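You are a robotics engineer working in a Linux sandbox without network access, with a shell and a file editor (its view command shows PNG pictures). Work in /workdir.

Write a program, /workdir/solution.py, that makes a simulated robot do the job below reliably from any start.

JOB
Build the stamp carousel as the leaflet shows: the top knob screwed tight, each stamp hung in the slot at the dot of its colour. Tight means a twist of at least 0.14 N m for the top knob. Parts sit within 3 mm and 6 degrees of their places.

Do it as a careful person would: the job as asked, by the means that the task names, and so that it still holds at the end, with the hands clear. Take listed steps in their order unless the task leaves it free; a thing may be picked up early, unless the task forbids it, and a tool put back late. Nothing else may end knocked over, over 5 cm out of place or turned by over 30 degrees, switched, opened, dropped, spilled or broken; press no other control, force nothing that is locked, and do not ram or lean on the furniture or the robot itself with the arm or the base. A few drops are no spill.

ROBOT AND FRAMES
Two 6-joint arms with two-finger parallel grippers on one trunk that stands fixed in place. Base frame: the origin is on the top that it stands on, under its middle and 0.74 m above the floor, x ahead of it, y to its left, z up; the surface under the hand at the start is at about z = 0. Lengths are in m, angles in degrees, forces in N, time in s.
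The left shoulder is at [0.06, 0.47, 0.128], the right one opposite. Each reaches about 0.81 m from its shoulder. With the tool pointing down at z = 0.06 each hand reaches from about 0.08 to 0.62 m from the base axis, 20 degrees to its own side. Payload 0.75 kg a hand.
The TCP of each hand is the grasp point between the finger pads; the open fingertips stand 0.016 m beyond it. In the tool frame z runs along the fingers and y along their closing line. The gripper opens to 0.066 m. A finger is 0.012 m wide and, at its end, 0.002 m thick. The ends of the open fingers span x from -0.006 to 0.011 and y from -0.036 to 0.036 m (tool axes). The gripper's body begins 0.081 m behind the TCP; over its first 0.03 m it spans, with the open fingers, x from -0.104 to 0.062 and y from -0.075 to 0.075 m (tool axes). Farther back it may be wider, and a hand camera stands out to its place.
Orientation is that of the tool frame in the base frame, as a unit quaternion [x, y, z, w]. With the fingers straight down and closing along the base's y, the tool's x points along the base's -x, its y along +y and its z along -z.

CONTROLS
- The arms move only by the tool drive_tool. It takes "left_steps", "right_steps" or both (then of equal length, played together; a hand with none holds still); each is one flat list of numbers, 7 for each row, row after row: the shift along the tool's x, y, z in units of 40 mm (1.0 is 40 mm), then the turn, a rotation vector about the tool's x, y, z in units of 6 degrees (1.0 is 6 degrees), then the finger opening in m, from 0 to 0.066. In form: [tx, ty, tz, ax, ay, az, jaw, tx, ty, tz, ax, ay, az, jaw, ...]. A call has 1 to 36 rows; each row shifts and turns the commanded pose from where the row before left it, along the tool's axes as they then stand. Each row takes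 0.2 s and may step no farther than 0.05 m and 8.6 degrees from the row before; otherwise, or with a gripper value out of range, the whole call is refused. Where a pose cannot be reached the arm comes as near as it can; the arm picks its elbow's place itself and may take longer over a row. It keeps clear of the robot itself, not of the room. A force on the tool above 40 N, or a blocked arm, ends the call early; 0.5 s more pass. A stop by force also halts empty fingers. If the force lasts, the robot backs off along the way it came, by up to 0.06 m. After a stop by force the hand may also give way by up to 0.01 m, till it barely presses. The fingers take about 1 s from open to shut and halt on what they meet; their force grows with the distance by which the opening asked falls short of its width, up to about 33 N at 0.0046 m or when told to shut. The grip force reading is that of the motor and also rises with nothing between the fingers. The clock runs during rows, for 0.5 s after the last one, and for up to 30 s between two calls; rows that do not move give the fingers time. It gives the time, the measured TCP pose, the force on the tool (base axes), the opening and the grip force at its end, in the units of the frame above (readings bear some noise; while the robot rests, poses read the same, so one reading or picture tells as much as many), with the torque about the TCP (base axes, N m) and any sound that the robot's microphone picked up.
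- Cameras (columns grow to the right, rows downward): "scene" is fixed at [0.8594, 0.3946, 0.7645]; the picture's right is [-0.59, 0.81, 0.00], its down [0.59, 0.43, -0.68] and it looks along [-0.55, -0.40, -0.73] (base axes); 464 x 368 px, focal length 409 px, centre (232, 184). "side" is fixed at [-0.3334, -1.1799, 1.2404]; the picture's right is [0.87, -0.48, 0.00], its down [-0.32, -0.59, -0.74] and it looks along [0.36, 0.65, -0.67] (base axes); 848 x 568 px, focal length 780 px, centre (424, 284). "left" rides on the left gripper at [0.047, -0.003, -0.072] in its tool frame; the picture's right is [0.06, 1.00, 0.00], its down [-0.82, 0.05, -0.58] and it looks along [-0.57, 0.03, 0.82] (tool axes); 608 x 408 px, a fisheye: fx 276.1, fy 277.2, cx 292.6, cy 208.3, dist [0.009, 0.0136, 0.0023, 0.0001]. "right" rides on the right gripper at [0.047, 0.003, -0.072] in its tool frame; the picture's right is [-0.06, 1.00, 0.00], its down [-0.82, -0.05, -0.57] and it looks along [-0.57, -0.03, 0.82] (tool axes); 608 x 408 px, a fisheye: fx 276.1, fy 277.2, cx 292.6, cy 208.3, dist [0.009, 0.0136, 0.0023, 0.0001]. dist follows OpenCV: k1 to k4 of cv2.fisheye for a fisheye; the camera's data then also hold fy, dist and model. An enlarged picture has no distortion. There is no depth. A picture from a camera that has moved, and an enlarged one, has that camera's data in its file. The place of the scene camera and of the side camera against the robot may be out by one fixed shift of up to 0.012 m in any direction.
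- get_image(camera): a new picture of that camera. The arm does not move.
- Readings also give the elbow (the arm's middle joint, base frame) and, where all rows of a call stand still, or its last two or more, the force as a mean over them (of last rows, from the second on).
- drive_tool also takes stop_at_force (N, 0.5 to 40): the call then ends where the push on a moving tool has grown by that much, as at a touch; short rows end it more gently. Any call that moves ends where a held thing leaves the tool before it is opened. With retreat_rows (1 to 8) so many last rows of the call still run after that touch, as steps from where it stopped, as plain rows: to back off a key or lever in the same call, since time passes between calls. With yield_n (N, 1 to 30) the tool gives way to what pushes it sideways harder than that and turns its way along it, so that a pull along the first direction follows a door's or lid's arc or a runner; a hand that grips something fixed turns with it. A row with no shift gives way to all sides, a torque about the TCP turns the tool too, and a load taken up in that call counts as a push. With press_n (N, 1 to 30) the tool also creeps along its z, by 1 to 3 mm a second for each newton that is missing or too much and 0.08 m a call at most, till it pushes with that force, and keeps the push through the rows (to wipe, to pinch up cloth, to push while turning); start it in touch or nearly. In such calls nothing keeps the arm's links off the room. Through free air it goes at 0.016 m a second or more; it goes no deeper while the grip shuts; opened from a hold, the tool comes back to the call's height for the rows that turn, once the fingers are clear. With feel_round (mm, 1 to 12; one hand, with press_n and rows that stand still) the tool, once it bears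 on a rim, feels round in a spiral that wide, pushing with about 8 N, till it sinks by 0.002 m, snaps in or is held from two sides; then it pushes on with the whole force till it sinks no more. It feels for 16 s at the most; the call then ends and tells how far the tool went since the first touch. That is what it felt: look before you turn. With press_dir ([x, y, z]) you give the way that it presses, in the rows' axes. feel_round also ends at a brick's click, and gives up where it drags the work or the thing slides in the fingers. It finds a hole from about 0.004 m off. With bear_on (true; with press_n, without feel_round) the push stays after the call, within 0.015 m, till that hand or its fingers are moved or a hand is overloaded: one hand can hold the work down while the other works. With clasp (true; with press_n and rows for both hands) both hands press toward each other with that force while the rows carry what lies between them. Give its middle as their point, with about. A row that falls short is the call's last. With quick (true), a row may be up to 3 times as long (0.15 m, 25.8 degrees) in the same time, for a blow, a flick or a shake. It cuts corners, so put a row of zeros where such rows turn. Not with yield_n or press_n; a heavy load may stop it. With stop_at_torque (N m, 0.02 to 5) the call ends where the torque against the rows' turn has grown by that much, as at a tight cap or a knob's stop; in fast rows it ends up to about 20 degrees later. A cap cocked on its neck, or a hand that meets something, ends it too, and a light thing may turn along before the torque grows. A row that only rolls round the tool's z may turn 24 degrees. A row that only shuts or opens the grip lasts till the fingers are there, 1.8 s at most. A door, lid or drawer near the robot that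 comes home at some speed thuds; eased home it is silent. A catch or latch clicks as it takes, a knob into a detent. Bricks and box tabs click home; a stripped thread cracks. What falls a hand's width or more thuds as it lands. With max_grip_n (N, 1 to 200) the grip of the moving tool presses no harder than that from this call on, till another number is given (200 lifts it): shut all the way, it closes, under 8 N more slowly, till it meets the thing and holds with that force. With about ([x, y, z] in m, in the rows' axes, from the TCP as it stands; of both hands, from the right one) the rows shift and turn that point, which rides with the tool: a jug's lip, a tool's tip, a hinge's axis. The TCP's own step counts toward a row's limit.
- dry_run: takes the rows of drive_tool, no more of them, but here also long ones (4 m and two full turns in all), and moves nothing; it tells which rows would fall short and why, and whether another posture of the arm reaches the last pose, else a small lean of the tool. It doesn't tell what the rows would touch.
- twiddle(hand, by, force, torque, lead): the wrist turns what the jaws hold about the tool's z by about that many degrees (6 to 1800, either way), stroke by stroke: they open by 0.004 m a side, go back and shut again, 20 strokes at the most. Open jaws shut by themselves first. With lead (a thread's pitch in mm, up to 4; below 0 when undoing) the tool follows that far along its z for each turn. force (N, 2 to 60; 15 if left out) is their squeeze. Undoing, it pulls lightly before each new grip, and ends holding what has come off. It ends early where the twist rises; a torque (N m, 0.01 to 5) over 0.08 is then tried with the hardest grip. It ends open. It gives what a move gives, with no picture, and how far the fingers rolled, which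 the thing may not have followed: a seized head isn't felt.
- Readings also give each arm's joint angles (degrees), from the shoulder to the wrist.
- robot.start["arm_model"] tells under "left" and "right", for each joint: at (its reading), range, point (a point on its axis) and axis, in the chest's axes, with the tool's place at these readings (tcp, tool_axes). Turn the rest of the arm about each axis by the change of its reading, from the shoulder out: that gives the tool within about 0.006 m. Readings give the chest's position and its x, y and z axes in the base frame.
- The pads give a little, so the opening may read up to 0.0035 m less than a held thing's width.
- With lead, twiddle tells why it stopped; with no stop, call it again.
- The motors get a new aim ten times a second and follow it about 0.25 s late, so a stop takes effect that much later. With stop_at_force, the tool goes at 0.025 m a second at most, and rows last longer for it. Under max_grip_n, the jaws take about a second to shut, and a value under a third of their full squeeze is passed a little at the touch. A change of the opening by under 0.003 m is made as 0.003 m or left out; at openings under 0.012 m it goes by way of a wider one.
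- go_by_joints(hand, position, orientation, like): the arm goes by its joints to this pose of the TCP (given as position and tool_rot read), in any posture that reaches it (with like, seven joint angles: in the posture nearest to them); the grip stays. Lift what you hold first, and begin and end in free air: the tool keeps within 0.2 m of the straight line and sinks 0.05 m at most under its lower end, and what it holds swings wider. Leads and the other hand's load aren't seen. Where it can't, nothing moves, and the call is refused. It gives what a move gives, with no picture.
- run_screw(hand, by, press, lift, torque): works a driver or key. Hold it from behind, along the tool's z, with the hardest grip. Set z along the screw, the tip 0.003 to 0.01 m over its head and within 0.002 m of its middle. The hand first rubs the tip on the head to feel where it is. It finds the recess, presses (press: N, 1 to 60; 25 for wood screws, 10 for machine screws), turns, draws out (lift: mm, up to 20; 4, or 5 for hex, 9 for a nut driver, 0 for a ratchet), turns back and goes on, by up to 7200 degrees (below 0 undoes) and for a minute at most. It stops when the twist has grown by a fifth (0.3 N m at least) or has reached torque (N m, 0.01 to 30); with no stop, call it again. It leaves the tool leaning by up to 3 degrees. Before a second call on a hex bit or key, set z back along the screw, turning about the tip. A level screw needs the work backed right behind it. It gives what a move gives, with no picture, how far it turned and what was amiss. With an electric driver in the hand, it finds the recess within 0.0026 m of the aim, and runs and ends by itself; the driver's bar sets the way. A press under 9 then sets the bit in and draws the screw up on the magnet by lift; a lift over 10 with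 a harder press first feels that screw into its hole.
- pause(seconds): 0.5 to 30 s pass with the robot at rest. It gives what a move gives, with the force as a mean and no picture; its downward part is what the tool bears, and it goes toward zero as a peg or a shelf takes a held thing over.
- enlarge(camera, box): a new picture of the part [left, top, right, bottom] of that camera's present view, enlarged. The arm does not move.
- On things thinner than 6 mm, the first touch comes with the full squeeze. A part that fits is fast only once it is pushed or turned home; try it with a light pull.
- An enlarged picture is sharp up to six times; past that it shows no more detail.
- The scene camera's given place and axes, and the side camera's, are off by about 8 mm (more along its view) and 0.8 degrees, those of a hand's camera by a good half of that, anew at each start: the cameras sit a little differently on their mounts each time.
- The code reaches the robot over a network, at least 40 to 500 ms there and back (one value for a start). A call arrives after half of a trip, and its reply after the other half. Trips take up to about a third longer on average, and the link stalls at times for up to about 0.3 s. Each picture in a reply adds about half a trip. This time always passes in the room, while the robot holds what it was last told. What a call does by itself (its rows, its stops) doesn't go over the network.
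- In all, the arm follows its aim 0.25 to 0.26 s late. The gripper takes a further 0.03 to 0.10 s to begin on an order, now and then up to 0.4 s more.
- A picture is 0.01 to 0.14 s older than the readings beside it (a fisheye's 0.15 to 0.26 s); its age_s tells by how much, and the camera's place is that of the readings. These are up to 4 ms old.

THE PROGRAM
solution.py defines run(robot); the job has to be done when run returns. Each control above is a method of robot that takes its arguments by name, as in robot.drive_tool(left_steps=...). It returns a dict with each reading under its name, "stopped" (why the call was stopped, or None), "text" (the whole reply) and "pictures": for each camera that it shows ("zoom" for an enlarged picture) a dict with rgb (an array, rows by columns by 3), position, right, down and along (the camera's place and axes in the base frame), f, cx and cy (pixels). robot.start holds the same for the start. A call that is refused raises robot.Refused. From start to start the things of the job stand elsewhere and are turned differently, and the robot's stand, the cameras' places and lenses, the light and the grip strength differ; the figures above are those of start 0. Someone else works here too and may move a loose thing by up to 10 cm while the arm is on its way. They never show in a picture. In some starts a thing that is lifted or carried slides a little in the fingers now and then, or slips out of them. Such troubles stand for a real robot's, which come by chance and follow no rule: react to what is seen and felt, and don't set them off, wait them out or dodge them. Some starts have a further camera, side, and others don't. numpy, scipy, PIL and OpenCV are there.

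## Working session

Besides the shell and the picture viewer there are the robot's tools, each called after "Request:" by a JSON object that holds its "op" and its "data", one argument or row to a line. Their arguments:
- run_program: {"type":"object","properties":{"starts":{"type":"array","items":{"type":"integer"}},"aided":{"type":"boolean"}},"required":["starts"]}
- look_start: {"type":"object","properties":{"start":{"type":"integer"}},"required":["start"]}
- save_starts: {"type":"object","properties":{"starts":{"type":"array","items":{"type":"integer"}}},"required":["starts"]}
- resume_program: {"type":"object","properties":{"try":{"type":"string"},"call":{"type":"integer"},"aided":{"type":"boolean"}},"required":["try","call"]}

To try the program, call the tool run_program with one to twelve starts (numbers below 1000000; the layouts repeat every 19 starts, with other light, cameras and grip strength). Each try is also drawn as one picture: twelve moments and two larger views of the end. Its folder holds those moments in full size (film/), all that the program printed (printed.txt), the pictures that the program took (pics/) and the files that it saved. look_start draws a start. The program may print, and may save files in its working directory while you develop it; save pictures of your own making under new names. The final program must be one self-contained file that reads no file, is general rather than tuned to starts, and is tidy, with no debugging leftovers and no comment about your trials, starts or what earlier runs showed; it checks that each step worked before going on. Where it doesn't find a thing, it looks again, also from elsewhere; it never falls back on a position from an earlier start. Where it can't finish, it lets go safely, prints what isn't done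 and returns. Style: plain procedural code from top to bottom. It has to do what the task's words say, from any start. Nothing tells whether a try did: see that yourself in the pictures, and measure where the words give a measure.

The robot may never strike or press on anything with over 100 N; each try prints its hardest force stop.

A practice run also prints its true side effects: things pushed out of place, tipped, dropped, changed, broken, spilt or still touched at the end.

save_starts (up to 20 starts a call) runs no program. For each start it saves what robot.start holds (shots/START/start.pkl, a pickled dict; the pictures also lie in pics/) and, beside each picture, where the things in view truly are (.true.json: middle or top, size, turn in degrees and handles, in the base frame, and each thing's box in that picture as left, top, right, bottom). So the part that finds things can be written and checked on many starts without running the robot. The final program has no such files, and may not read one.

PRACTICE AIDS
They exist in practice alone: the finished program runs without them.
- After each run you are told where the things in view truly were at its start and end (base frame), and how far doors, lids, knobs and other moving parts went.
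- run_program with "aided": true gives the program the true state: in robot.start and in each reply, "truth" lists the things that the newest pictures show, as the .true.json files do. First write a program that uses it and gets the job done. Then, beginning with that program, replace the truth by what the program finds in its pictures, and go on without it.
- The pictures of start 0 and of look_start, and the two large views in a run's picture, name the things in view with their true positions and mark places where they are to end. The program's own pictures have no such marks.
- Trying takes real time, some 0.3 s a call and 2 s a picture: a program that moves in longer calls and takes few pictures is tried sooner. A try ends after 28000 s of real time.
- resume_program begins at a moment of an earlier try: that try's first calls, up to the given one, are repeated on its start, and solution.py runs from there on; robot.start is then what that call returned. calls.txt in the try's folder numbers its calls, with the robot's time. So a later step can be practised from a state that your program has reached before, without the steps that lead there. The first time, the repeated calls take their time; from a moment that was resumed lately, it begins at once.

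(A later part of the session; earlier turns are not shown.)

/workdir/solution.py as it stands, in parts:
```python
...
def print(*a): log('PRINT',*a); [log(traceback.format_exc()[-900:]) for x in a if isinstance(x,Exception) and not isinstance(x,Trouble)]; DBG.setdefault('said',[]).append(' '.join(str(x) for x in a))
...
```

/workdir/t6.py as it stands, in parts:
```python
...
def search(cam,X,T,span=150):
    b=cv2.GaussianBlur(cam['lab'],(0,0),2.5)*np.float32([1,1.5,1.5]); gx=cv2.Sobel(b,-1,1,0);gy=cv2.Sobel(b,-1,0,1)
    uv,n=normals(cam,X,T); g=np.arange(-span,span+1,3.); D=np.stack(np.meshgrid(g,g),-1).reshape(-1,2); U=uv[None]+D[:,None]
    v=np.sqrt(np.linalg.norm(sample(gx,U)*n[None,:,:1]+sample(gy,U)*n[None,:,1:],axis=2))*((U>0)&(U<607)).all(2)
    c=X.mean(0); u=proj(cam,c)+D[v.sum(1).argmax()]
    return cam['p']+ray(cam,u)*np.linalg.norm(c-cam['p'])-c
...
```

```bash
cd /workdir && cat src/j_plan.py
```

```text
# ---------------------------------------------------------------- choosing grips

# Where the pads take each thing: height on its axis, radius there, how far the fingertips reach past, and how wide
# they open for it (mm). A stamp is taken by its head, or by its neck where it lies in a tight corner.
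GRIPS = {part: np.array(grip) * MM for part, grip in {
    'foot': (95, 4, 8, 44), 'column': (56, 11, 7, 38), 'bearing': (6, 16, 5, 48), 'plate': (17.5, 13, 7, 42),
    'collar': (12, 10, 7, 36), 'dish': (10, 27, 7, 66), 'knob': (11, 15, 7, 46), 'stamp': (56, 12, 6, 40),
    'neck': (31, 4.5, 4.5, 21)}.items()}
SLIGHT_LEANS = np.array([0, -15, 15, -28, 28, -42, 42]) * DEG
STEEP_LEANS = np.array([-55, 55, -70, 70, -90, 90, -107, 107, -125, 125, -138, 138]) * DEG
STAND_OFF, LIFT, SLOT_RUN, SLOT_RISE, SHOVE_JAW = 0.06, EZ * 0.025, 0.042, 0.008, 0.004


def hold(part, lean):
    """The thing's pose in the tool's frame when the fingers come at it leaning by this much from its axis."""
    height, _, depth, _ = GRIPS[part]
    if part != 'neck':
        to_end = height if abs(lean) < 90 * DEG else SECTIONS[part][:, 1].max() - height
        short_of_end = (to_end - 0.8 * MM - 5 * MM * abs(np.sin(lean))) / max(abs(np.cos(lean)), 0.5)
        depth = np.clip(short_of_end, depth / 2, depth)
    across = 0.0 if part == 'knob' and lean == 0 else 0.0038
    return pose((across, 0, 0.016 - depth)) @ turn(-EY * (np.pi + lean)) @ pose(-EZ * height)


def opening_for(part):
    return GRIPS[part][3]


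def best_pose(hand, name, part, frame, held, shifts=(LIFT,), penalty=lambda tool: 0):
    """The cost and the pose of the tool that holds the thing at the frame most easily, in any spin about its axis.

    The tool must also be able to back off, and to take the thing along each of the shifts. A grip that has been
    taken already may do with less room than one that is being planned."""
    spheres, names = hand_spheres(opening_for(part)), all_but(name)
    if ARMS[hand]['load'] == name:
        spheres[:, 3] -= 1.8 * MM
    options = []
    for spin in np.arange(0, 360, 10) * DEG + np.arctan2(frame[2, 1], frame[2, 0]):
        tool = frame @ turn(EZ * spin) @ inverse(held)
        if abs(tool[2, 1]) < 0.52 and tool[2, 2] < -0.3 and joints_for(hand, tool) is not None:
            stops = [tool @ pose(-EZ * STAND_OFF * f) for f in (0, 0.3, 1)] + [pose(shift) @ tool for shift in shifts]
            qs = [joints_for(hand, stop) for stop in stops]
            if all(q is not None for q in qs):
                options.append((max(strain(q) for q in qs) + 6 * tool[2, 1] ** 2 + penalty(tool), tool, qs))
    best = np.inf, None
    for cost, tool, qs in sorted(options, key=lambda option: option[0]):
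        if cost < best[0] and room(hand, qs[0], spheres, names) > 0.3 * MM:
            points = np.vstack([apply(true_tool(hand, q), spheres[:, :3]) for q in qs[:2]])
            gaps = np.minimum(distances(points, all_but(name, *BOARDS)), robot_distances(points))
            gap = (gaps - np.tile(spheres[:, 3], 2)).min()
            cost += max(0, 1 - gap / 0.012) ** 2 + 4 * max(0, 1 - leeway(hand, qs[0], spheres) / 0.01) ** 2
            if cost < best[0] and gap > 2 * MM and all(room(hand, q, spheres, names) > 1.5 * MM for q in qs[1:]):
                best = cost, tool
    return best


def hanging_pose(hand, name, place, held):
    """The cost and the pose of the tool that holds a stamp in a slot on the arm's side, with the camera outside."""
    facing = place[:3, 0] @ unit((shoulder(hand) - WORLD['foot'][:3, 3]) * [1, 1, 0])
    if facing < -0.1:
        return np.inf, None
    tool = place @ turn(EZ * (1.5 * np.pi - np.arctan2(held[1, 1], held[1, 0]))) @ inverse(held)
    outer = pose(place[:3, 0] * SLOT_RUN + EZ * SLOT_RISE) @ tool
    qs = [joints_for(hand, stop) for stop in (tool, outer, tool @ pose(-EZ * STAND_OFF))]
    spheres = hand_spheres(opening_for('stamp'))
    if any(q is None for q in qs) or room(hand, qs[0], spheres, FITTED[:len(STACK)]) < 0:
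        return np.inf, None
    in_the_way = all_but(name, 'foot', *FITTED) + ['knob']
    gap = room(hand, qs[1], np.vstack([spheres, load_spheres(name, held)]), in_the_way)
    cost = max(map(strain, qs)) + 2 * max(0, 1 - gap / 0.022) ** 2 + (1 - facing) ** 2
    return (cost, tool) if gap > 0.008 else (np.inf, None)


def turn_costs(hand, name, held, count):
    """For so many places round the plate, the cost of entering a slot at one of them and turning it to another."""
    costs = np.array([hanging_pose(hand, name, slot_place(WORLD['plate'], 2 * np.pi * k / count), held)[0]
                      for k in range(count)])
    table = np.full((count, count), np.inf)
    for start in range(count):
        for step in range(-count // 4, count // 4 + 1):
            passed = costs[np.linspace(start, start + step, abs(step) + 1).round().astype(int) % count]
            table[start, (start + step) % count] = (passed[0] + passed.max() + passed[-1] + abs(step) / count) / 3
    return table


def next_turn(hand, name, held, count=72):
    """The cost, the slot and the angle of the next turn of the plate, which is made with the held stamp's neck.

    Turns by other empty slots bring the stamp's own slot to the hand; a turn by its own brings the next one."""
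    waiting = [name] + [other for other in STAMPS if other != name and not is_on_carousel(other)]
    table = turn_costs(hand, name, held, count)
    tables = [np.roll(table, -SLOTS[slot] * count // 8, (0, 1)) for slot in waiting]
    further = np.zeros(count)
    for own in (1, 0)[len(waiting) == 1:]:
        options = [tables[own] + np.minimum(further, 4)]
        for _ in range(6):
            further = np.min(options, axis=(0, 2))
            options[1:] = [other + 0.4 + further for other in tables[own + 1:]]
    first = np.array(options)[:, 0]
    slot, step = np.unravel_index(first.argmin(), first.shape)
    return first.min(), waiting[slot], ((step / count + 0.5) % 1 - 0.5) * 2 * np.pi


def threading_pose(hand, name, held):
    """The cost and the pose of the tool that holds a part in its place on the rod."""
    place = place_of(name)
    return best_pose(hand, name, name, place, held, [EZ * (ROD_TIP + 0.025 - place[2, 3])])


def ways_to_fit(name):
    """The cost of each grip in which the part can be put in its place."""
    ways = {}
    for hand in SIDE:
        for lean in SLIGHT_LEANS[:1 if name == 'knob' else None]:
            held = hold(kind(name), lean)
            if name in STAMPS:
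                cost = 0.3 * next_turn(hand, name, held, 32)[0] + abs(lean)
            else:
                cost = threading_pose(hand, name, held)[0]
            if np.isfinite(cost):
                ways[hand, kind(name), lean] = cost, None
    return ways


def off_table(point):
    """How far a point lies outside the middle of the table, where things are safe from its edges."""
    return outside(abs(point[0] - 0.33) - 0.2, abs(point[1]) - 0.52)


def free_spots(name):
    """A few roomy spots on the table or a board, well apart, where the thing can be put down."""
    radius = HULLS[kind(name)][:, 0].max()
    spots = np.array([(x, y, 0) for x in np.arange(0.14, 0.52, 0.015) for y in np.arange(-0.5, 0.51, 0.015)])
    gaps = np.min([distances(spots + EZ * z, all_but(name, *BOARDS)) for z in (0.005, 0.05, 0.1)]
                  + [robot_distances(spots) - 0.03], axis=0) - radius
    borders = np.array([off_board(spot) for spot in spots])
    reaches = np.hypot(spots[:, 0] - shoulder('left')[0], np.abs(spots[:, 1]) - shoulder('left')[1])
    merits = np.minimum(gaps, 0.08) + np.minimum(np.abs(borders), 0.05) - 0.3 * np.abs(reaches - 0.36)
    result = []
    for k in np.argsort(-merits):
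        apart = all(np.linalg.norm(spots[k] - spot) > 0.12 for spot in result)
        if apart and gaps[k] > 0.03 and abs(borders[k]) > radius + 0.02:
            result.append(spots[k] + EZ * BOARD_TOP * (borders[k] < 0))
    return result[:10]


def lying_at(name, spot, heading):
    return resting(name, pose(spot) @ turn(EZ * heading) @ turn(EY * np.pi / 2)
                   @ pose(-EZ * SECTIONS[kind(name)][:, 1].max() / 2), spot[2])


def ways_to_hold(name, frame, shifts=(LIFT,)):
    """The cost and tool pose of each grip (hand, part, lean) that works on the thing at the frame."""
    hands = [hand for hand in SIDE if np.linalg.norm(frame[:3, 3] - shoulder(hand)) < 0.72]
    grips = [(hand, kind(name), lean) for hand in hands for lean in (*SLIGHT_LEANS, *STEEP_LEANS)]
    if name in STAMPS and is_lying(frame):
        grips += [(hand, 'neck', lean * DEG) for hand in hands for lean in (-90, 90, -107)]
    ways = {grip: best_pose(grip[0], name, grip[1], frame, hold(*grip[1:]), shifts) for grip in grips}
    return {grip: way for grip, way in ways.items() if way[1] is not None}


def ways_to_take(name, frame):
    """The ways to hold a thing, at a higher cost where the arm could hardly lift it past the carousel."""
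    ways = ways_to_hold(name, frame)
    for (hand, part, lean), (cost, tool) in ways.items():
        spheres = np.vstack([hand_spheres(opening_for(part)), load_spheres(name, hold(part, lean))])
        rise = straight_path(hand, pose(LIFT) @ tool, raised(hand, pose(LIFT) @ tool, 0.22)) or []
        if any(room(hand, q, spheres, ['foot', *FITTED]) < 0.007 for q in rise):
            ways[hand, part, lean] = cost + 1.5, tool
    return ways


def cheapest(first, second):
    """The cost and the grip of the easiest carry between two sets of ways."""
    return min(((first[grip][0] + second[grip][0] + 0.3 * np.sin(grip[2]) ** 2 + 0.5 * (grip[1] == 'neck'), grip)
                for grip in first if grip in second), default=(np.inf, None))


def next_carry(name):
    """The next carry on the way to the part's place: its grip (None if there is none), the tool's pose for it, and
    the pose in which the part has to be put down for a new grip (None if this grip will do)."""
    onward = [(0.0, None, ways_to_fit(name))]
    if not onward[0][2]:
        raise Trouble('no hand reaches the place of the ' + title(name))
    starts = [WORLD[name]] + ([flipped(name, WORLD[name])] if name in EITHER_WAY_UP else [])
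    starts = [(frame, ways_to_take(name, frame)) for frame in starts]
    for stage in ('upright', 'lying', None):
        cost, frame, ways, grip, rest = min(
            ((further + carry[0], frame, ways, carry[1], rest) for frame, ways in starts
             for further, rest, there in onward for carry in [cheapest(ways, there)]), key=lambda option: option[0])
        if cost < (2.5 if stage == 'upright' else 3.5 if stage else np.inf):
            WORLD[name] = frame
            return grip, ways[grip][1], rest
        rests = []
        if stage == 'upright':
            spots = free_spots(name)
            rests = [pose(spot) for spot in spots]
        elif stage == 'lying' and name != 'plate':
            near = sorted(spots, key=lambda spot: np.linalg.norm(spot - WORLD[name][:3, 3]))[:4]
            rests = [lying_at(name, spot, heading) for spot in near for heading in np.arange(8) * 45 * DEG]
        for rest in rests:
            ways = ways_to_hold(name, rest)
            from_there = min(further + cheapest(ways, there)[0] for further, _, there in onward)
            onward.append((1.1 + np.linalg.norm((rest - WORLD[name])[:2, 3]) + from_there, rest, ways))
    return None, None, None


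def ways_out(name):
    """Level shifts that give a thing more space without running it into another or toward an edge, the best first."""
    centre, body = middle(name, WORLD[name]), load_spheres(name, WORLD[name])[:, :3]
    others = all_but(name, *BOARDS)

    def gap(points):
        return min(distances(points, others).min(), robot_distances(points).min())

    def space(shift):
        return gap(centre + shift + np.outer([0.03, 0.08], EZ))

    shifts = [shift for length in (0.04, 0.07) for shift in ring(length, 0, 24)[0]
              if space(shift) > space(0) + 0.005 and off_table(centre + shift) <= max(off_table(centre), 0)
              and all(gap(body + shift * f) > min(gap(body), 0) - 2 * MM for f in (0.2, 0.4, 0.7, 1))]
    return sorted(shifts, key=space, reverse=True)


def best_shove(name):
    """The hand and the tool's first and last pose that push a hemmed-in thing toward open space, or None."""
    spheres, centre = hand_spheres(SHOVE_JAW), middle(name, WORLD[name])

    def free(hand, tool, names, backs=(0, 0.2, 0.5, 1)):
        qs = (joints_for(hand, tool @ pose(-EZ * STAND_OFF * f)) for f in backs)
        return all(q is not None and room(hand, q, spheres, names) > MM for q in qs)

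    for shift, rise, pitch, yaw in product(ways_out(name), (0, 0.006), np.array([0, -25, 25, -38, -48]) * DEG,
                                           np.arange(0, 360, 20) * DEG):
        start = pointing_down(centre + EZ * rise, yaw, pitch) @ inverse(FINGERTIPS)
        while distances(apply(start, spheres[:, :3]), [name]).min() < 0.005:
            start = pose(-unit(shift) * 0.003) @ start
        end = pose(shift + unit(shift) * 0.006) @ start
        for hand in SIDE:
            between = (nudge(start, difference(start, end) * f) for f in (0.2, 0.4, 0.6, 0.8))
            if free(hand, start, WORLD) and free(hand, end, all_but(name)) and \
                    all(free(hand, tool, all_but(name), [0]) for tool in between):
                return hand, start, end
    return None
```

```bash
cd /workdir && cat src/*.py > solution.py && cp solution.py dev/solution_057.py && python - <<'E'
import ast,builtins,re
src=open('solution.py').read()
t=ast.parse(src)
defs=set()
for n in t.body:
    if isinstance(n,(ast.FunctionDef,ast.ClassDef)): 
        assert n.name not in defs,n.name
        defs.add(n.name)
    elif isinstance(n,ast.Assign):
        for tg in n.targets:
            for x in ast.walk(tg):
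                if isinstance(x,ast.Name): defs.add(x.id)
    elif isinstance(n,(ast.Import,ast.ImportFrom)):
        for a in n.names: defs.add((a.asname or a.name).split('.')[0])
loads={x.id for x in ast.walk(t) if isinstance(x,ast.Name) and isinstance(x.ctx,ast.Load)}
print('unused globals',defs-loads)
for f in [n for n in t.body if isinstance(n,ast.FunctionDef)]:
    st={x.id for x in ast.walk(f) if isinstance(x,ast.Name) and isinstance(x.ctx,ast.Store)}|{a.arg for x in ast.walk(f) if isinstance(x,ast.arguments) for a in x.args+([x.vararg] if x.vararg else [])+([x.kwarg] if x.kwarg else [])+x.kwonlyargs}|{x.name for x in ast.walk(f) if isinstance(x,ast.FunctionDef)}|{x.name for x in ast.walk(f) if isinstance(x,ast.ExceptHandler)}
    ld={x.id for x in ast.walk(f) if isinstance(x,ast.Name) and isinstance(x.ctx,ast.Load)}
    und=ld-st-defs-set(dir(builtins))
    un=st-ld-{f.name,'_',None}
    if und or un: print(f.name,'undefined',und,'unused',un)
print(len(src.splitlines()), max(map(len,src.splitlines())))
print([l for l in src.splitlines() if re.search(r'open\(|pickle|truth|imwrite|import os|time\.',l)])
E
grep -n "print(" solution.py; grep -n "#" solution.py | grep -v -- "-----" | cut -c1-170
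```

```text
unused globals {'run'}
2385 120
[]
2344:            print('The %s is not in its place yet.' % name)
2346:            print('Trying again:', trouble)
2360:            print('Trying again:', trouble)
2383:            print('Stopped:', trouble)
2385:    print('Not fitted: ' + ', '.join(undone) if undone else 'The carousel is built.')
253:# Half sections (radius, height) in mm, counter-clockwise. A thing's z runs up its axis from its underside.
271:# Colours as multiples of the table's, with how far their brightness varies, and a circle (mm) inside the paint.
555:WIDE, NARROW = (8, 5, 3, 2, 1.2, 0.7), (3, 2, 1.2, 0.7)  # How far (mm) an edge is sought in each round of a fit.
667:PERCHES = {'foot': (0.06, 0.014), 'plate': (0.078, PLATE_THICKNESS)}  # Radius and top of what a part can land on.
1051:WORLD = {}  # The pose of each thing that is known and not in a hand.
1054:# Cylinders (radius, bottom, top) in mm that enclose each thing.
1265:# Tool x, y (toward the arm's own side), z, yaw and pitch for a look over one half of the table.
1376:FITTED = []  # The parts that are on the carousel.
1377:SLOTS = {}  # For each stamp, the number of its slot, counted from the plate's x.
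1508:# Where the pads take each thing: height on its axis, radius there, how far the fingertips reach past, and how wide
1509:# they open for it (mm). A stamp is taken by its head, or by its neck where it lies in a tight corner.
1947:TIGHT, WRIST_FRICTION = 0.14, 0.07  # N m
```

Request:
{"op": "run_program", "data": {
  "starts": [255,256,257,258,260,261,262,263,264,265],
  "aided": false
}}

```text
start 255: the program ran to its end; ended at 1083 s after 597 calls; force stops 0; side effects: none; picture: runs/057_start255/film.png
truly, at the start (base frame, m): carousel foot middle [0.315, -0.04, 0.083], turned -90.0 degrees; chrome column middle [0.364, 0.311, 0.038], turned -83.0 degrees; brass bearing middle [0.37, 0.361, 0.011], turned 8.0 degrees; slotted plate middle [0.26, 0.218, 0.02], turned -103.0 degrees; teal collar middle [0.219, 0.36, 0.018], turned 150.0 degrees; clip dish middle [0.353, -0.447, 0.018], turned 24.0 degrees; round stamp middle [0.35, -0.25, 0.04], turned -90.0 degrees; round stamp middle [0.27, -0.308, 0.04], turned -90.0 degrees; round stamp middle [0.449, -0.361, 0.013], turned 82.0 degrees; round stamp middle [0.27, -0.192, 0.04], turned -90.0 degrees; round stamp middle [0.27, -0.366, 0.04], turned -90.0 degrees; round stamp middle [0.327, -0.348, 0.04], turned -155.0 degrees; round stamp middle [0.27, -0.25, 0.04], turned -90.0 degrees; round stamp middle [0.35, -0.192, 0.04], turned -90.0 degrees; top knob middle [0.288, -0.44, 0.019], turned 79.0 degrees; leaflet middle [0.555, -0.04, 0.133], turned -90.0 degrees
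truly, at the end (base frame, m): carousel foot middle [0.243, -0.043, 0.083], turned -96.0 degrees; chrome column middle [0.244, -0.043, 0.05], turned -100.0 degrees; brass bearing middle [0.244, -0.043, 0.085], turned -110.0 degrees; slotted plate middle [0.244, -0.043, 0.102], turned -137.0 degrees; teal collar middle [0.244, -0.044, 0.124], turned 164.0 degrees; clip dish middle [0.244, -0.044, 0.144], turned 44.0 degrees; round stamp middle [0.2, -0.085, 0.083], turned -91.0 degrees; round stamp middle [0.243, -0.104, 0.083], turned -45.0 degrees; round stamp middle [0.287, -0.088, 0.083], turned 27.0 degrees; round stamp middle [0.305, -0.045, 0.083], turned 41.0 degrees; round stamp middle [0.291, -0.001, 0.083], turned 104.0 degrees; round stamp middle [0.246, 0.019, 0.083], turned 90.0 degrees; round stamp middle [0.201, 0.004, 0.083], turned 169.0 degrees; round stamp middle [0.182, -0.04, 0.083], turned -138.0 degrees; top knob middle [0.243, -0.043, 0.166], turned 130.0 degrees; stamp board middle [0.305, -0.32, 0.004], turned -90.0 degrees
The carousel is built.

start 256: the program ran to its end; ended at 1101 s after 566 calls; force stops 0; side effects: none; picture: runs/057_start256/film.png
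truly, at the start (base frame, m): carousel foot middle [0.315, -0.04, 0.083], turned -90.0 degrees; chrome column middle [0.344, 0.311, 0.038], turned -2.0 degrees; brass bearing middle [0.395, 0.355, 0.005], turned -12.0 degrees; slotted plate middle [0.31, 0.175, 0.02], turned -85.0 degrees; teal collar middle [0.234, 0.282, 0.018], turned -85.0 degrees; clip dish middle [0.332, -0.474, 0.017], turned 106.0 degrees; round stamp middle [0.35, -0.25, 0.04], turned -90.0 degrees; round stamp middle [0.27, -0.308, 0.04], turned -90.0 degrees; round stamp middle [0.315, -0.356, 0.04], turned 178.0 degrees; round stamp middle [0.27, -0.192, 0.04], turned -90.0 degrees; round stamp middle [0.248, -0.381, 0.04], turned -138.0 degrees; round stamp middle [0.394, -0.308, 0.04], turned 38.0 degrees; round stamp middle [0.27, -0.25, 0.04], turned -90.0 degrees; round stamp middle [0.35, -0.192, 0.04], turned -90.0 degrees; top knob middle [0.27, -0.438, 0.019], turned 0.0 degrees; stamp board middle [0.305, -0.32, 0.004], turned -90.0 degrees
truly, at the end (base frame, m): carousel foot middle [0.233, -0.044, 0.083], turned -92.0 degrees; chrome column middle [0.234, -0.045, 0.05], turned -33.0 degrees; brass bearing middle [0.234, -0.045, 0.085], turned 66.0 degrees; slotted plate middle [0.234, -0.045, 0.102], turned -136.0 degrees; teal collar middle [0.234, -0.045, 0.124], turned -143.0 degrees; clip dish middle [0.234, -0.045, 0.144], turned -134.0 degrees; round stamp middle [0.189, -0.087, 0.083], turned -75.0 degrees; round stamp middle [0.232, -0.106, 0.083], turned -39.0 degrees; round stamp middle [0.277, -0.088, 0.083], turned -70.0 degrees; round stamp middle [0.296, -0.046, 0.083], turned 38.0 degrees; round stamp middle [0.278, -0.003, 0.083], turned 68.0 degrees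; round stamp middle [0.235, 0.017, 0.083], turned -83.0 degrees; round stamp middle [0.191, 0.002, 0.083], turned -178.0 degrees; round stamp middle [0.172, -0.042, 0.083], turned -138.0 degrees; top knob middle [0.233, -0.044, 0.166], turned 108.0 degrees; stamp board middle [0.305, -0.32, 0.004], turned -90.0 degrees
The carousel is built.

start 257: the program ran to its end; ended at 1119 s after 630 calls; force stops 0; side effects: none; picture: runs/057_start257/film.png
truly, at the start (base frame, m): carousel foot middle [0.315, 0.06, 0.083], turned -90.0 degrees; chrome column middle [0.371, 0.4, 0.038], turned -28.0 degrees; brass bearing middle [0.294, 0.396, 0.013], turned -105.0 degrees; slotted plate middle [0.271, 0.286, 0.02], turned -105.0 degrees; teal collar middle [0.236, 0.412, 0.018], turned -105.0 degrees; clip dish middle [0.37, -0.343, 0.018], turned 48.0 degrees; round stamp middle [0.35, -0.15, 0.04], turned -90.0 degrees; round stamp middle [0.252, -0.207, 0.04], turned -105.0 degrees; round stamp middle [0.365, -0.271, 0.04], turned 6.0 degrees; round stamp middle [0.27, -0.092, 0.04], turned -90.0 degrees; round stamp middle [0.232, -0.276, 0.04], turned 104.0 degrees; round stamp middle [0.35, -0.208, 0.04], turned -90.0 degrees; round stamp middle [0.27, -0.15, 0.04], turned -90.0 degrees; round stamp middle [0.35, -0.092, 0.04], turned -90.0 degrees; top knob middle [0.294, -0.419, 0.011], turned 109.0 degrees; leaflet middle [0.56, 0.085, 0.133], turned -91.0 degrees
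truly, at the end (base frame, m): carousel foot middle [0.211, 0.007, 0.083], turned -92.0 degrees; chrome column middle [0.211, 0.007, 0.05], turned -103.0 degrees; brass bearing middle [0.212, 0.007, 0.085], turned -75.0 degrees; slotted plate middle [0.211, 0.007, 0.102], turned -134.0 degrees; teal collar middle [0.211, 0.007, 0.124], turned -150.0 degrees; clip dish middle [0.211, 0.007, 0.144], turned 78.0 degrees; round stamp middle [0.169, -0.036, 0.083], turned -92.0 degrees; round stamp middle [0.214, -0.054, 0.083], turned -63.0 degrees; round stamp middle [0.257, -0.036, 0.083], turned 105.0 degrees; round stamp middle [0.272, 0.008, 0.083], turned 132.0 degrees; round stamp middle [0.256, 0.051, 0.083], turned -78.0 degrees; round stamp middle [0.21, 0.068, 0.083], turned 140.0 degrees; round stamp middle [0.168, 0.05, 0.083], turned 173.0 degrees; round stamp middle [0.15, 0.007, 0.083], turned -146.0 degrees; top knob middle [0.211, 0.007, 0.166], turned -7.0 degrees; carousel parts board middle [0.274, 0.319, 0.004], turned -105.0 degrees
The carousel is built.

start 258: the program ran to its end; ended at 1380 s after 702 calls; force stops 0; side effects: none; picture: runs/057_start258/film.png
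truly, at the start (base frame, m): carousel foot middle [0.365, 0.01, 0.083], turned -90.0 degrees; chrome column middle [0.394, 0.404, 0.01], turned 177.0 degrees; brass bearing middle [0.341, 0.325, 0.013], turned -87.0 degrees; slotted plate middle [0.353, 0.213, 0.02], turned -87.0 degrees; teal collar middle [0.281, 0.322, 0.018], turned -87.0 degrees; clip dish middle [0.4, -0.388, 0.018], turned -90.0 degrees; round stamp middle [0.4, -0.2, 0.04], turned -90.0 degrees; round stamp middle [0.32, -0.258, 0.04], turned -90.0 degrees; round stamp middle [0.505, -0.277, 0.013], turned -89.0 degrees; round stamp middle [0.32, -0.142, 0.04], turned -90.0 degrees; round stamp middle [0.305, -0.325, 0.04], turned 44.0 degrees; round stamp middle [0.4, -0.258, 0.04], turned -90.0 degrees; round stamp middle [0.32, -0.2, 0.04], turned -90.0 degrees; round stamp middle [0.4, -0.142, 0.04], turned -90.0 degrees; top knob middle [0.32, -0.388, 0.019], turned 0.0 degrees; carousel parts board middle [0.345, 0.245, 0.004], turned -87.0 degrees
truly, at the end (base frame, m): carousel foot middle [0.228, -0.041, 0.083], turned -93.0 degrees; chrome column middle [0.229, -0.041, 0.05], turned -48.0 degrees; brass bearing middle [0.229, -0.041, 0.085], turned -48.0 degrees; slotted plate middle [0.229, -0.041, 0.102], turned -132.0 degrees; teal collar middle [0.229, -0.041, 0.124], turned -149.0 degrees; clip dish middle [0.229, -0.041, 0.144], turned -56.0 degrees; round stamp middle [0.188, -0.086, 0.083], turned -79.0 degrees; round stamp middle [0.233, -0.103, 0.083], turned -35.0 degrees; round stamp middle [0.275, -0.083, 0.083], turned 123.0 degrees; round stamp middle [0.291, -0.037, 0.083], turned 40.0 degrees; round stamp middle [0.271, 0.005, 0.083], turned -117.0 degrees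; round stamp middle [0.225, 0.021, 0.083], turned 150.0 degrees; round stamp middle [0.182, 0.0, 0.083], turned 175.0 degrees; round stamp middle [0.167, -0.043, 0.083], turned -135.0 degrees; top knob middle [0.228, -0.041, 0.166], turned -13.0 degrees; stamp board middle [0.355, -0.27, 0.004], turned -90.0 degrees
Trying again: the fingers missed the dish
The carousel is built.

start 260: the program ran to its end; ended at 1068 s after 583 calls; force stops 0; side effects: none; picture: runs/057_start260/film.png
truly, at the start (base frame, m): carousel foot middle [0.265, -0.04, 0.083], turned -90.0 degrees; chrome column middle [0.28, 0.308, 0.038], turned -100.0 degrees; brass bearing middle [0.305, 0.36, 0.01], turned -22.0 degrees; slotted plate middle [0.208, 0.205, 0.02], turned -100.0 degrees; teal collar middle [0.195, 0.359, 0.018], turned 131.0 degrees; clip dish middle [0.332, -0.438, 0.018], turned 54.0 degrees; round stamp middle [0.3, -0.25, 0.04], turned -90.0 degrees; round stamp middle [0.17, -0.313, 0.04], turned 161.0 degrees; round stamp middle [0.3, -0.366, 0.04], turned -90.0 degrees; round stamp middle [0.22, -0.192, 0.04], turned -90.0 degrees; round stamp middle [0.189, -0.4, 0.04], turned 176.0 degrees; round stamp middle [0.394, -0.353, 0.013], turned -66.0 degrees; round stamp middle [0.22, -0.25, 0.04], turned -90.0 degrees; round stamp middle [0.3, -0.192, 0.04], turned -90.0 degrees; top knob middle [0.253, -0.436, 0.019], turned -99.0 degrees; leaflet middle [0.502, -0.065, 0.133], turned -89.0 degrees
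truly, at the end (base frame, m): carousel foot middle [0.265, -0.044, 0.083], turned -97.0 degrees; chrome column middle [0.265, -0.044, 0.05], turned -134.0 degrees; brass bearing middle [0.265, -0.044, 0.085], turned -140.0 degrees; slotted plate middle [0.265, -0.044, 0.102], turned -143.0 degrees; teal collar middle [0.265, -0.044, 0.124], turned 179.0 degrees; clip dish middle [0.265, -0.045, 0.144], turned 89.0 degrees; round stamp middle [0.216, -0.081, 0.083], turned -98.0 degrees; round stamp middle [0.257, -0.105, 0.083], turned -168.0 degrees; round stamp middle [0.303, -0.092, 0.083], turned 9.0 degrees; round stamp middle [0.327, -0.052, 0.083], turned 19.0 degrees; round stamp middle [0.316, -0.006, 0.083], turned 4.0 degrees; round stamp middle [0.273, 0.018, 0.083], turned 17.0 degrees; round stamp middle [0.228, 0.007, 0.083], turned 158.0 degrees; round stamp middle [0.204, -0.034, 0.083], turned -156.0 degrees; top knob middle [0.265, -0.044, 0.166], turned -54.0 degrees; stamp board middle [0.255, -0.32, 0.004], turned -90.0 degrees
The carousel is built.

start 261: the program ran to its end; ended at 1035 s after 569 calls; force stops 0; side effects: none; picture: runs/057_start261/film.png
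truly, at the start (base frame, m): carousel foot middle [0.365, -0.09, 0.083], turned -90.0 degrees; chrome column middle [0.385, 0.26, 0.038], turned -77.0 degrees; brass bearing middle [0.386, 0.31, 0.011], turned -93.0 degrees; slotted plate middle [0.357, 0.138, 0.02], turned -77.0 degrees; teal collar middle [0.268, 0.233, 0.018], turned -77.0 degrees; clip dish middle [0.439, -0.412, 0.018], turned 93.0 degrees; round stamp middle [0.4, -0.3, 0.04], turned -90.0 degrees; round stamp middle [0.313, -0.398, 0.04], turned -82.0 degrees; round stamp middle [0.373, -0.431, 0.04], turned 8.0 degrees; round stamp middle [0.32, -0.242, 0.04], turned -90.0 degrees; round stamp middle [0.275, -0.465, 0.04], turned 170.0 degrees; round stamp middle [0.392, -0.351, 0.04], turned -151.0 degrees; round stamp middle [0.32, -0.3, 0.04], turned -90.0 degrees; round stamp middle [0.4, -0.242, 0.04], turned -90.0 degrees; top knob middle [0.337, -0.483, 0.019], turned 29.0 degrees; stamp board middle [0.355, -0.37, 0.004], turned -90.0 degrees
truly, at the end (base frame, m): carousel foot middle [0.234, -0.049, 0.083], turned -90.0 degrees; chrome column middle [0.234, -0.05, 0.05], turned -110.0 degrees; brass bearing middle [0.234, -0.049, 0.085], turned 137.0 degrees; slotted plate middle [0.234, -0.049, 0.102], turned -137.0 degrees; teal collar middle [0.234, -0.05, 0.124], turned -151.0 degrees; clip dish middle [0.234, -0.05, 0.144], turned 132.0 degrees; round stamp middle [0.189, -0.09, 0.083], turned -72.0 degrees; round stamp middle [0.232, -0.11, 0.083], turned -15.0 degrees; round stamp middle [0.276, -0.093, 0.083], turned 135.0 degrees; round stamp middle [0.296, -0.051, 0.083], turned 44.0 degrees; round stamp middle [0.279, -0.008, 0.083], turned 30.0 degrees; round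 stamp middle [0.236, 0.011, 0.083], turned 81.0 degrees; round stamp middle [0.192, -0.001, 0.083], turned 177.0 degrees; round stamp middle [0.173, -0.046, 0.083], turned -127.0 degrees; top knob middle [0.234, -0.049, 0.166], turned 78.0 degrees; stamp board middle [0.355, -0.37, 0.004], turned -90.0 degrees
The carousel is built.

start 262: the program ran to its end; ended at 1161 s after 589 calls; force stops 0; side effects: none; picture: runs/057_start262/film.png
truly, at the start (base frame, m): carousel foot middle [0.365, 0.01, 0.083], turned -90.0 degrees; chrome column middle [0.41, 0.385, 0.038], turned 35.0 degrees; brass bearing middle [0.334, 0.351, 0.013], turned -93.0 degrees; slotted plate middle [0.333, 0.238, 0.02], turned -93.0 degrees; teal collar middle [0.274, 0.355, 0.018], turned -93.0 degrees; clip dish middle [0.441, -0.352, 0.018], turned -9.0 degrees; round stamp middle [0.4, -0.2, 0.04], turned -90.0 degrees; round stamp middle [0.283, -0.249, 0.04], turned -146.0 degrees; round stamp middle [0.375, -0.316, 0.04], turned 34.0 degrees; round stamp middle [0.32, -0.142, 0.04], turned -90.0 degrees; round stamp middle [0.295, -0.314, 0.04], turned -17.0 degrees; round stamp middle [0.4, -0.258, 0.04], turned -90.0 degrees; round stamp middle [0.32, -0.2, 0.04], turned -90.0 degrees; round stamp middle [0.4, -0.142, 0.04], turned -90.0 degrees; top knob middle [0.33, -0.411, 0.019], turned 134.0 degrees; stamp board middle [0.355, -0.27, 0.004], turned -90.0 degrees
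truly, at the end (base frame, m): carousel foot middle [0.231, -0.034, 0.083], turned -93.0 degrees; chrome column middle [0.231, -0.034, 0.05], turned 8.0 degrees; brass bearing middle [0.231, -0.034, 0.085], turned -63.0 degrees; slotted plate middle [0.231, -0.034, 0.102], turned -136.0 degrees; teal collar middle [0.231, -0.034, 0.124], turned -152.0 degrees; clip dish middle [0.231, -0.035, 0.144], turned 31.0 degrees; round stamp middle [0.188, -0.076, 0.083], turned -86.0 degrees; round stamp middle [0.232, -0.095, 0.083], turned -100.0 degrees; round stamp middle [0.276, -0.079, 0.083], turned 140.0 degrees; round stamp middle [0.294, -0.036, 0.083], turned 39.0 degrees; round stamp middle [0.277, 0.009, 0.083], turned 178.0 degrees; round stamp middle [0.232, 0.029, 0.083], turned 141.0 degrees; round stamp middle [0.189, 0.012, 0.083], turned 177.0 degrees; round stamp middle [0.17, -0.032, 0.083], turned -133.0 degrees; top knob middle [0.231, -0.034, 0.166], turned -164.0 degrees; carousel parts board middle [0.329, 0.271, 0.004], turned -93.0 degrees
The carousel is built.

start 263: the program ran to its end; ended at 1169 s after 631 calls; force stops 0; side effects: none; picture: runs/057_start263/film.png
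truly, at the start (base frame, m): carousel foot middle [0.315, 0.01, 0.083], turned -90.0 degrees; chrome column middle [0.342, 0.342, 0.038], turned -108.0 degrees; brass bearing middle [0.358, 0.382, 0.013], turned -173.0 degrees; slotted plate middle [0.256, 0.251, 0.02], turned -108.0 degrees; teal collar middle [0.228, 0.379, 0.018], turned -108.0 degrees; clip dish middle [0.332, -0.343, 0.018], turned 93.0 degrees; round stamp middle [0.35, -0.2, 0.04], turned -90.0 degrees; round stamp middle [0.231, -0.258, 0.04], turned -21.0 degrees; round stamp middle [0.452, -0.293, 0.013], turned 115.0 degrees; round stamp middle [0.27, -0.142, 0.04], turned -90.0 degrees; round stamp middle [0.27, -0.316, 0.04], turned -90.0 degrees; round stamp middle [0.35, -0.258, 0.04], turned -90.0 degrees; round stamp middle [0.27, -0.2, 0.04], turned -90.0 degrees; round stamp middle [0.35, -0.142, 0.04], turned -90.0 degrees; top knob middle [0.312, -0.417, 0.019], turned 106.0 degrees; stamp board middle [0.305, -0.27, 0.004], turned -90.0 degrees
truly, at the end (base frame, m): carousel foot middle [0.215, -0.024, 0.083], turned -99.0 degrees; chrome column middle [0.215, -0.024, 0.05], turned -146.0 degrees; brass bearing middle [0.215, -0.023, 0.085], turned -155.0 degrees; slotted plate middle [0.215, -0.023, 0.102], turned -131.0 degrees; teal collar middle [0.215, -0.024, 0.124], turned 104.0 degrees; clip dish middle [0.215, -0.024, 0.144], turned 152.0 degrees; round stamp middle [0.175, -0.069, 0.083], turned -84.0 degrees; round stamp middle [0.22, -0.084, 0.083], turned 18.0 degrees; round stamp middle [0.261, -0.064, 0.083], turned -117.0 degrees; round stamp middle [0.277, -0.02, 0.083], turned 16.0 degrees; round stamp middle [0.258, 0.023, 0.083], turned 108.0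 degrees; round stamp middle [0.21, 0.038, 0.083], turned 154.0 degrees; round stamp middle [0.167, 0.017, 0.083], turned 175.0 degrees; round stamp middle [0.153, -0.027, 0.083], turned -134.0 degrees; top knob middle [0.215, -0.024, 0.166], turned 163.0 degrees; carousel parts board middle [0.261, 0.284, 0.004], turned -108.0 degrees
The carousel is built.

start 264: the program ran to its end; ended at 980 s after 581 calls; force stops 0; side effects: none; picture: runs/057_start264/film.png
truly, at the start (base frame, m): carousel foot middle [0.265, -0.04, 0.083], turned -90.0 degrees; chrome column middle [0.3, 0.299, 0.038], turned -111.0 degrees; brass bearing middle [0.244, 0.32, 0.013], turned -111.0 degrees; slotted plate middle [0.209, 0.212, 0.02], turned -111.0 degrees; teal collar middle [0.188, 0.341, 0.018], turned -111.0 degrees; clip dish middle [0.336, -0.477, 0.016], turned 50.0 degrees; round stamp middle [0.3, -0.25, 0.04], turned -90.0 degrees; round stamp middle [0.22, -0.308, 0.04], turned -90.0 degrees; round stamp middle [0.393, -0.383, 0.013], turned 112.0 degrees; round stamp middle [0.22, -0.192, 0.04], turned -90.0 degrees; round stamp middle [0.181, -0.367, 0.04], turned 83.0 degrees; round stamp middle [0.28, -0.342, 0.04], turned -175.0 degrees; round stamp middle [0.22, -0.25, 0.04], turned -90.0 degrees; round stamp middle [0.3, -0.192, 0.04], turned -90.0 degrees; top knob middle [0.24, -0.445, 0.019], turned 111.0 degrees; leaflet middle [0.504, -0.023, 0.133], turned -88.0 degrees
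truly, at the end (base frame, m): carousel foot middle [0.229, -0.042, 0.083], turned -92.0 degrees; chrome column middle [0.229, -0.042, 0.05], turned -135.0 degrees; brass bearing middle [0.229, -0.042, 0.085], turned -63.0 degrees; slotted plate middle [0.229, -0.042, 0.102], turned -135.0 degrees; teal collar middle [0.229, -0.042, 0.124], turned 113.0 degrees; clip dish middle [0.229, -0.042, 0.144], turned -167.0 degrees; round stamp middle [0.186, -0.086, 0.083], turned -89.0 degrees; round stamp middle [0.231, -0.103, 0.083], turned -40.0 degrees; round stamp middle [0.274, -0.085, 0.083], turned 49.0 degrees; round stamp middle [0.293, -0.041, 0.083], turned 30.0 degrees; round stamp middle [0.275, 0.002, 0.083], turned -87.0 degrees; round stamp middle [0.228, 0.02, 0.083], turned 70.0 degrees; round stamp middle [0.186, 0.0, 0.083], turned 167.0 degrees; round stamp middle [0.168, -0.042, 0.083], turned -145.0 degrees; top knob middle [0.229, -0.042, 0.166], turned 160.0 degrees; stamp board middle [0.255, -0.32, 0.004], turned -90.0 degrees
The carousel is built.

start 265: the program ran to its end; ended at 986 s after 548 calls; force stops 0; side effects: none; picture: runs/057_start265/film.png
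truly, at the start (base frame, m): carousel foot middle [0.365, 0.01, 0.083], turned -90.0 degrees; chrome column middle [0.38, 0.344, 0.038], turned -80.0 degrees; brass bearing middle [0.422, 0.381, 0.01], turned -129.0 degrees; slotted plate middle [0.346, 0.223, 0.02], turned -80.0 degrees; teal collar middle [0.261, 0.323, 0.018], turned -80.0 degrees; clip dish middle [0.393, -0.432, 0.016], turned -124.0 degrees; round stamp middle [0.4, -0.2, 0.04], turned -90.0 degrees; round stamp middle [0.295, -0.279, 0.04], turned -167.0 degrees; round stamp middle [0.428, -0.332, 0.04], turned 41.0 degrees; round stamp middle [0.32, -0.142, 0.04], turned -90.0 degrees; round stamp middle [0.203, -0.383, 0.032], turned 71.0 degrees; round stamp middle [0.385, -0.256, 0.04], turned -96.0 degrees; round stamp middle [0.32, -0.2, 0.04], turned -90.0 degrees; round stamp middle [0.4, -0.142, 0.04], turned -90.0 degrees; top knob middle [0.32, -0.388, 0.019], turned 0.0 degrees; stamp board middle [0.355, -0.27, 0.004], turned -90.0 degrees
truly, at the end (base frame, m): carousel foot middle [0.23, -0.036, 0.083], turned -94.0 degrees; chrome column middle [0.231, -0.036, 0.05], turned -101.0 degrees; brass bearing middle [0.231, -0.036, 0.085], turned 177.0 degrees; slotted plate middle [0.231, -0.036, 0.102], turned -136.0 degrees; teal collar middle [0.231, -0.036, 0.124], turned -152.0 degrees; clip dish middle [0.231, -0.036, 0.144], turned -3.0 degrees; round stamp middle [0.188, -0.079, 0.083], turned -90.0 degrees; round stamp middle [0.23, -0.096, 0.083], turned -118.0 degrees; round stamp middle [0.274, -0.079, 0.083], turned 155.0 degrees; round stamp middle [0.293, -0.037, 0.083], turned 37.0 degrees; round stamp middle [0.278, 0.007, 0.083], turned -99.0 degrees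; round stamp middle [0.231, 0.026, 0.083], turned 132.0 degrees; round stamp middle [0.188, 0.01, 0.083], turned 173.0 degrees; round stamp middle [0.17, -0.034, 0.083], turned -134.0 degrees; top knob middle [0.23, -0.036, 0.166], turned 49.0 degrees; stamp board middle [0.355, -0.27, 0.004], turned -90.0 degrees
The carousel is built.
```

View /workdir/runs/057_start258/film.png

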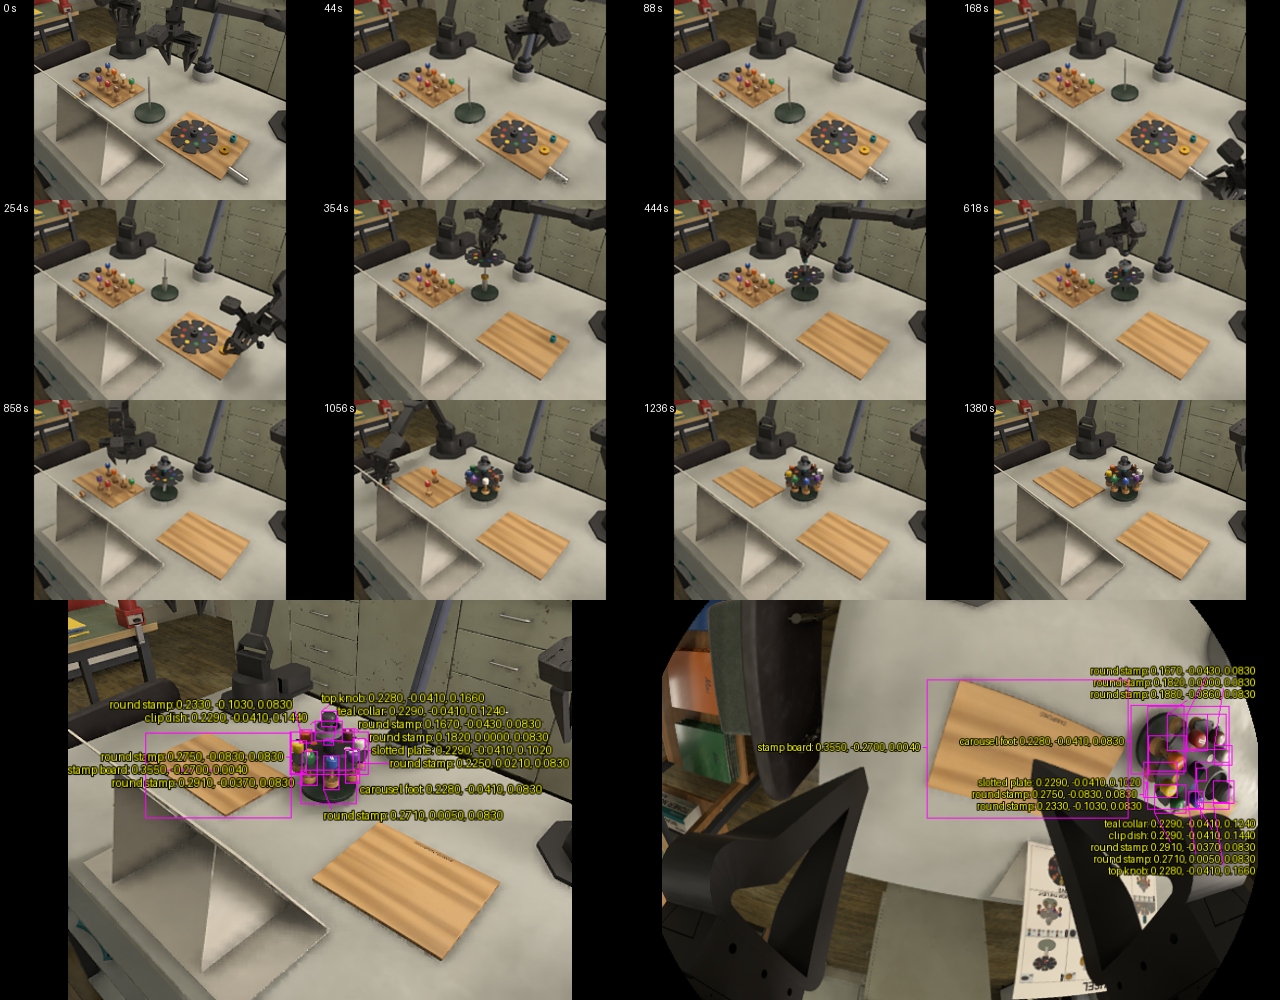

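```bash
cd /workdir; ls runs/057_start258 runs/057_start258/film; ls runs/057_start258/pics | wc -l; cat t77.py; cat t69.py; head -5 runs/057_start258/calls.txt | cut -c1-400
```

```text
runs/057_start258:
calls.txt
film
film.png
pics
printed.txt
solution.py

runs/057_start258/film:
00_0s.png
01_44s.png
02_88s.png
03_168s.png
04_254s.png
05_354s.png
06_444s.png
07_618s.png
08_858s.png
09_1056s.png
10_1236s.png
11_1380s.png
492
"""knob twist and its yaw against the foot after tightening and at the end; stamp tilts at the end"""
from dev.lib import *
import dev.lib as LB
for d in sys.argv[1:]:
    L=open(rundir(d)+'/log.txt').read().split('\n'); tz=[l.split('tz ')[1][:5] for l in L if 'roll 5 ' in l]; Y=[]; tl=None
    for r in views_of(d):
        if 'knob' in r['fitted'] and r['truth']:
            T={t['name']:t for t in r['truth']}
            if 'top knob' in T and 'carousel foot' in T: Y.append(((T['top knob']['yaw']-T['carousel foot']['yaw'])%360,T['carousel foot']['yaw']))
            s=[t['tilt'] for t in r['truth'] if t['name'] in('round stamp','slotted plate')]
            if len(s)>7: tl=s
    if Y: print(d[9:],*tz,'|',Y[0],Y[-1],tl)
    LB._V.clear()
"""radial offsets of hung stamps through time (truth), averaged over runs"""
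from dev.lib import *
import collections,dev.lib as LB
A=collections.defaultdict(lambda:collections.defaultdict(list))
for d in sys.argv[1:]:
    L={}
    for l in open(rundir(d)+'/log.txt'):
        if l[0].isdigit(): L.setdefault(int(l.split()[0]),[]).append(l)
    seen=collections.Counter()
    for r in views_of(d):
        if 'brown' in r['fitted'] and 'red' not in r['fitted'] and r['pic'].get('model')=='fisheye' and any('carousel' in l for l in L.get(r['call'],[])):
            k=sum(n in r['fitted'] for n in STAMPS); phase='2slot' if any('in slot' in l for l in L[r['call']]) else '1out' if r['arm']['load'] else '3free'
            seen[k,phase]+=1; key=(k,phase,seen[k,phase])
            T=r['truth']; P=[t for t in T if 'plate' in t['name']]
            if not P: continue
            c=np.array(P[0]['centre']); WORLD.update(r['world']); SLOTS.update(r['slots'])
            for n in STAMPS[:k]:
                for t in T:
                    if t['name']=='round stamp' and np.linalg.norm((t['centre']-c-place_of(n)[:3,0]*.062)[:2])<.03 and phase!='x': A[key][n].append(np.linalg.norm((t['centre']-c)[:2])/MM)
    LB._V.clear()
for key in sorted(A):
    if key[2]<3 and max(map(len,A[key].values()))>3: print(key,' '.join('%s %.1f(%d)'%(n[:2],np.mean(v),len(v)) for n in STAMPS for v in [A[key][n]] if v))
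1 1.3 s drive_tool
2 2.2 s go_by_joints
3 3.4 s drive_tool
4 4.4 s go_by_joints
5 8.0 s drive_tool
```

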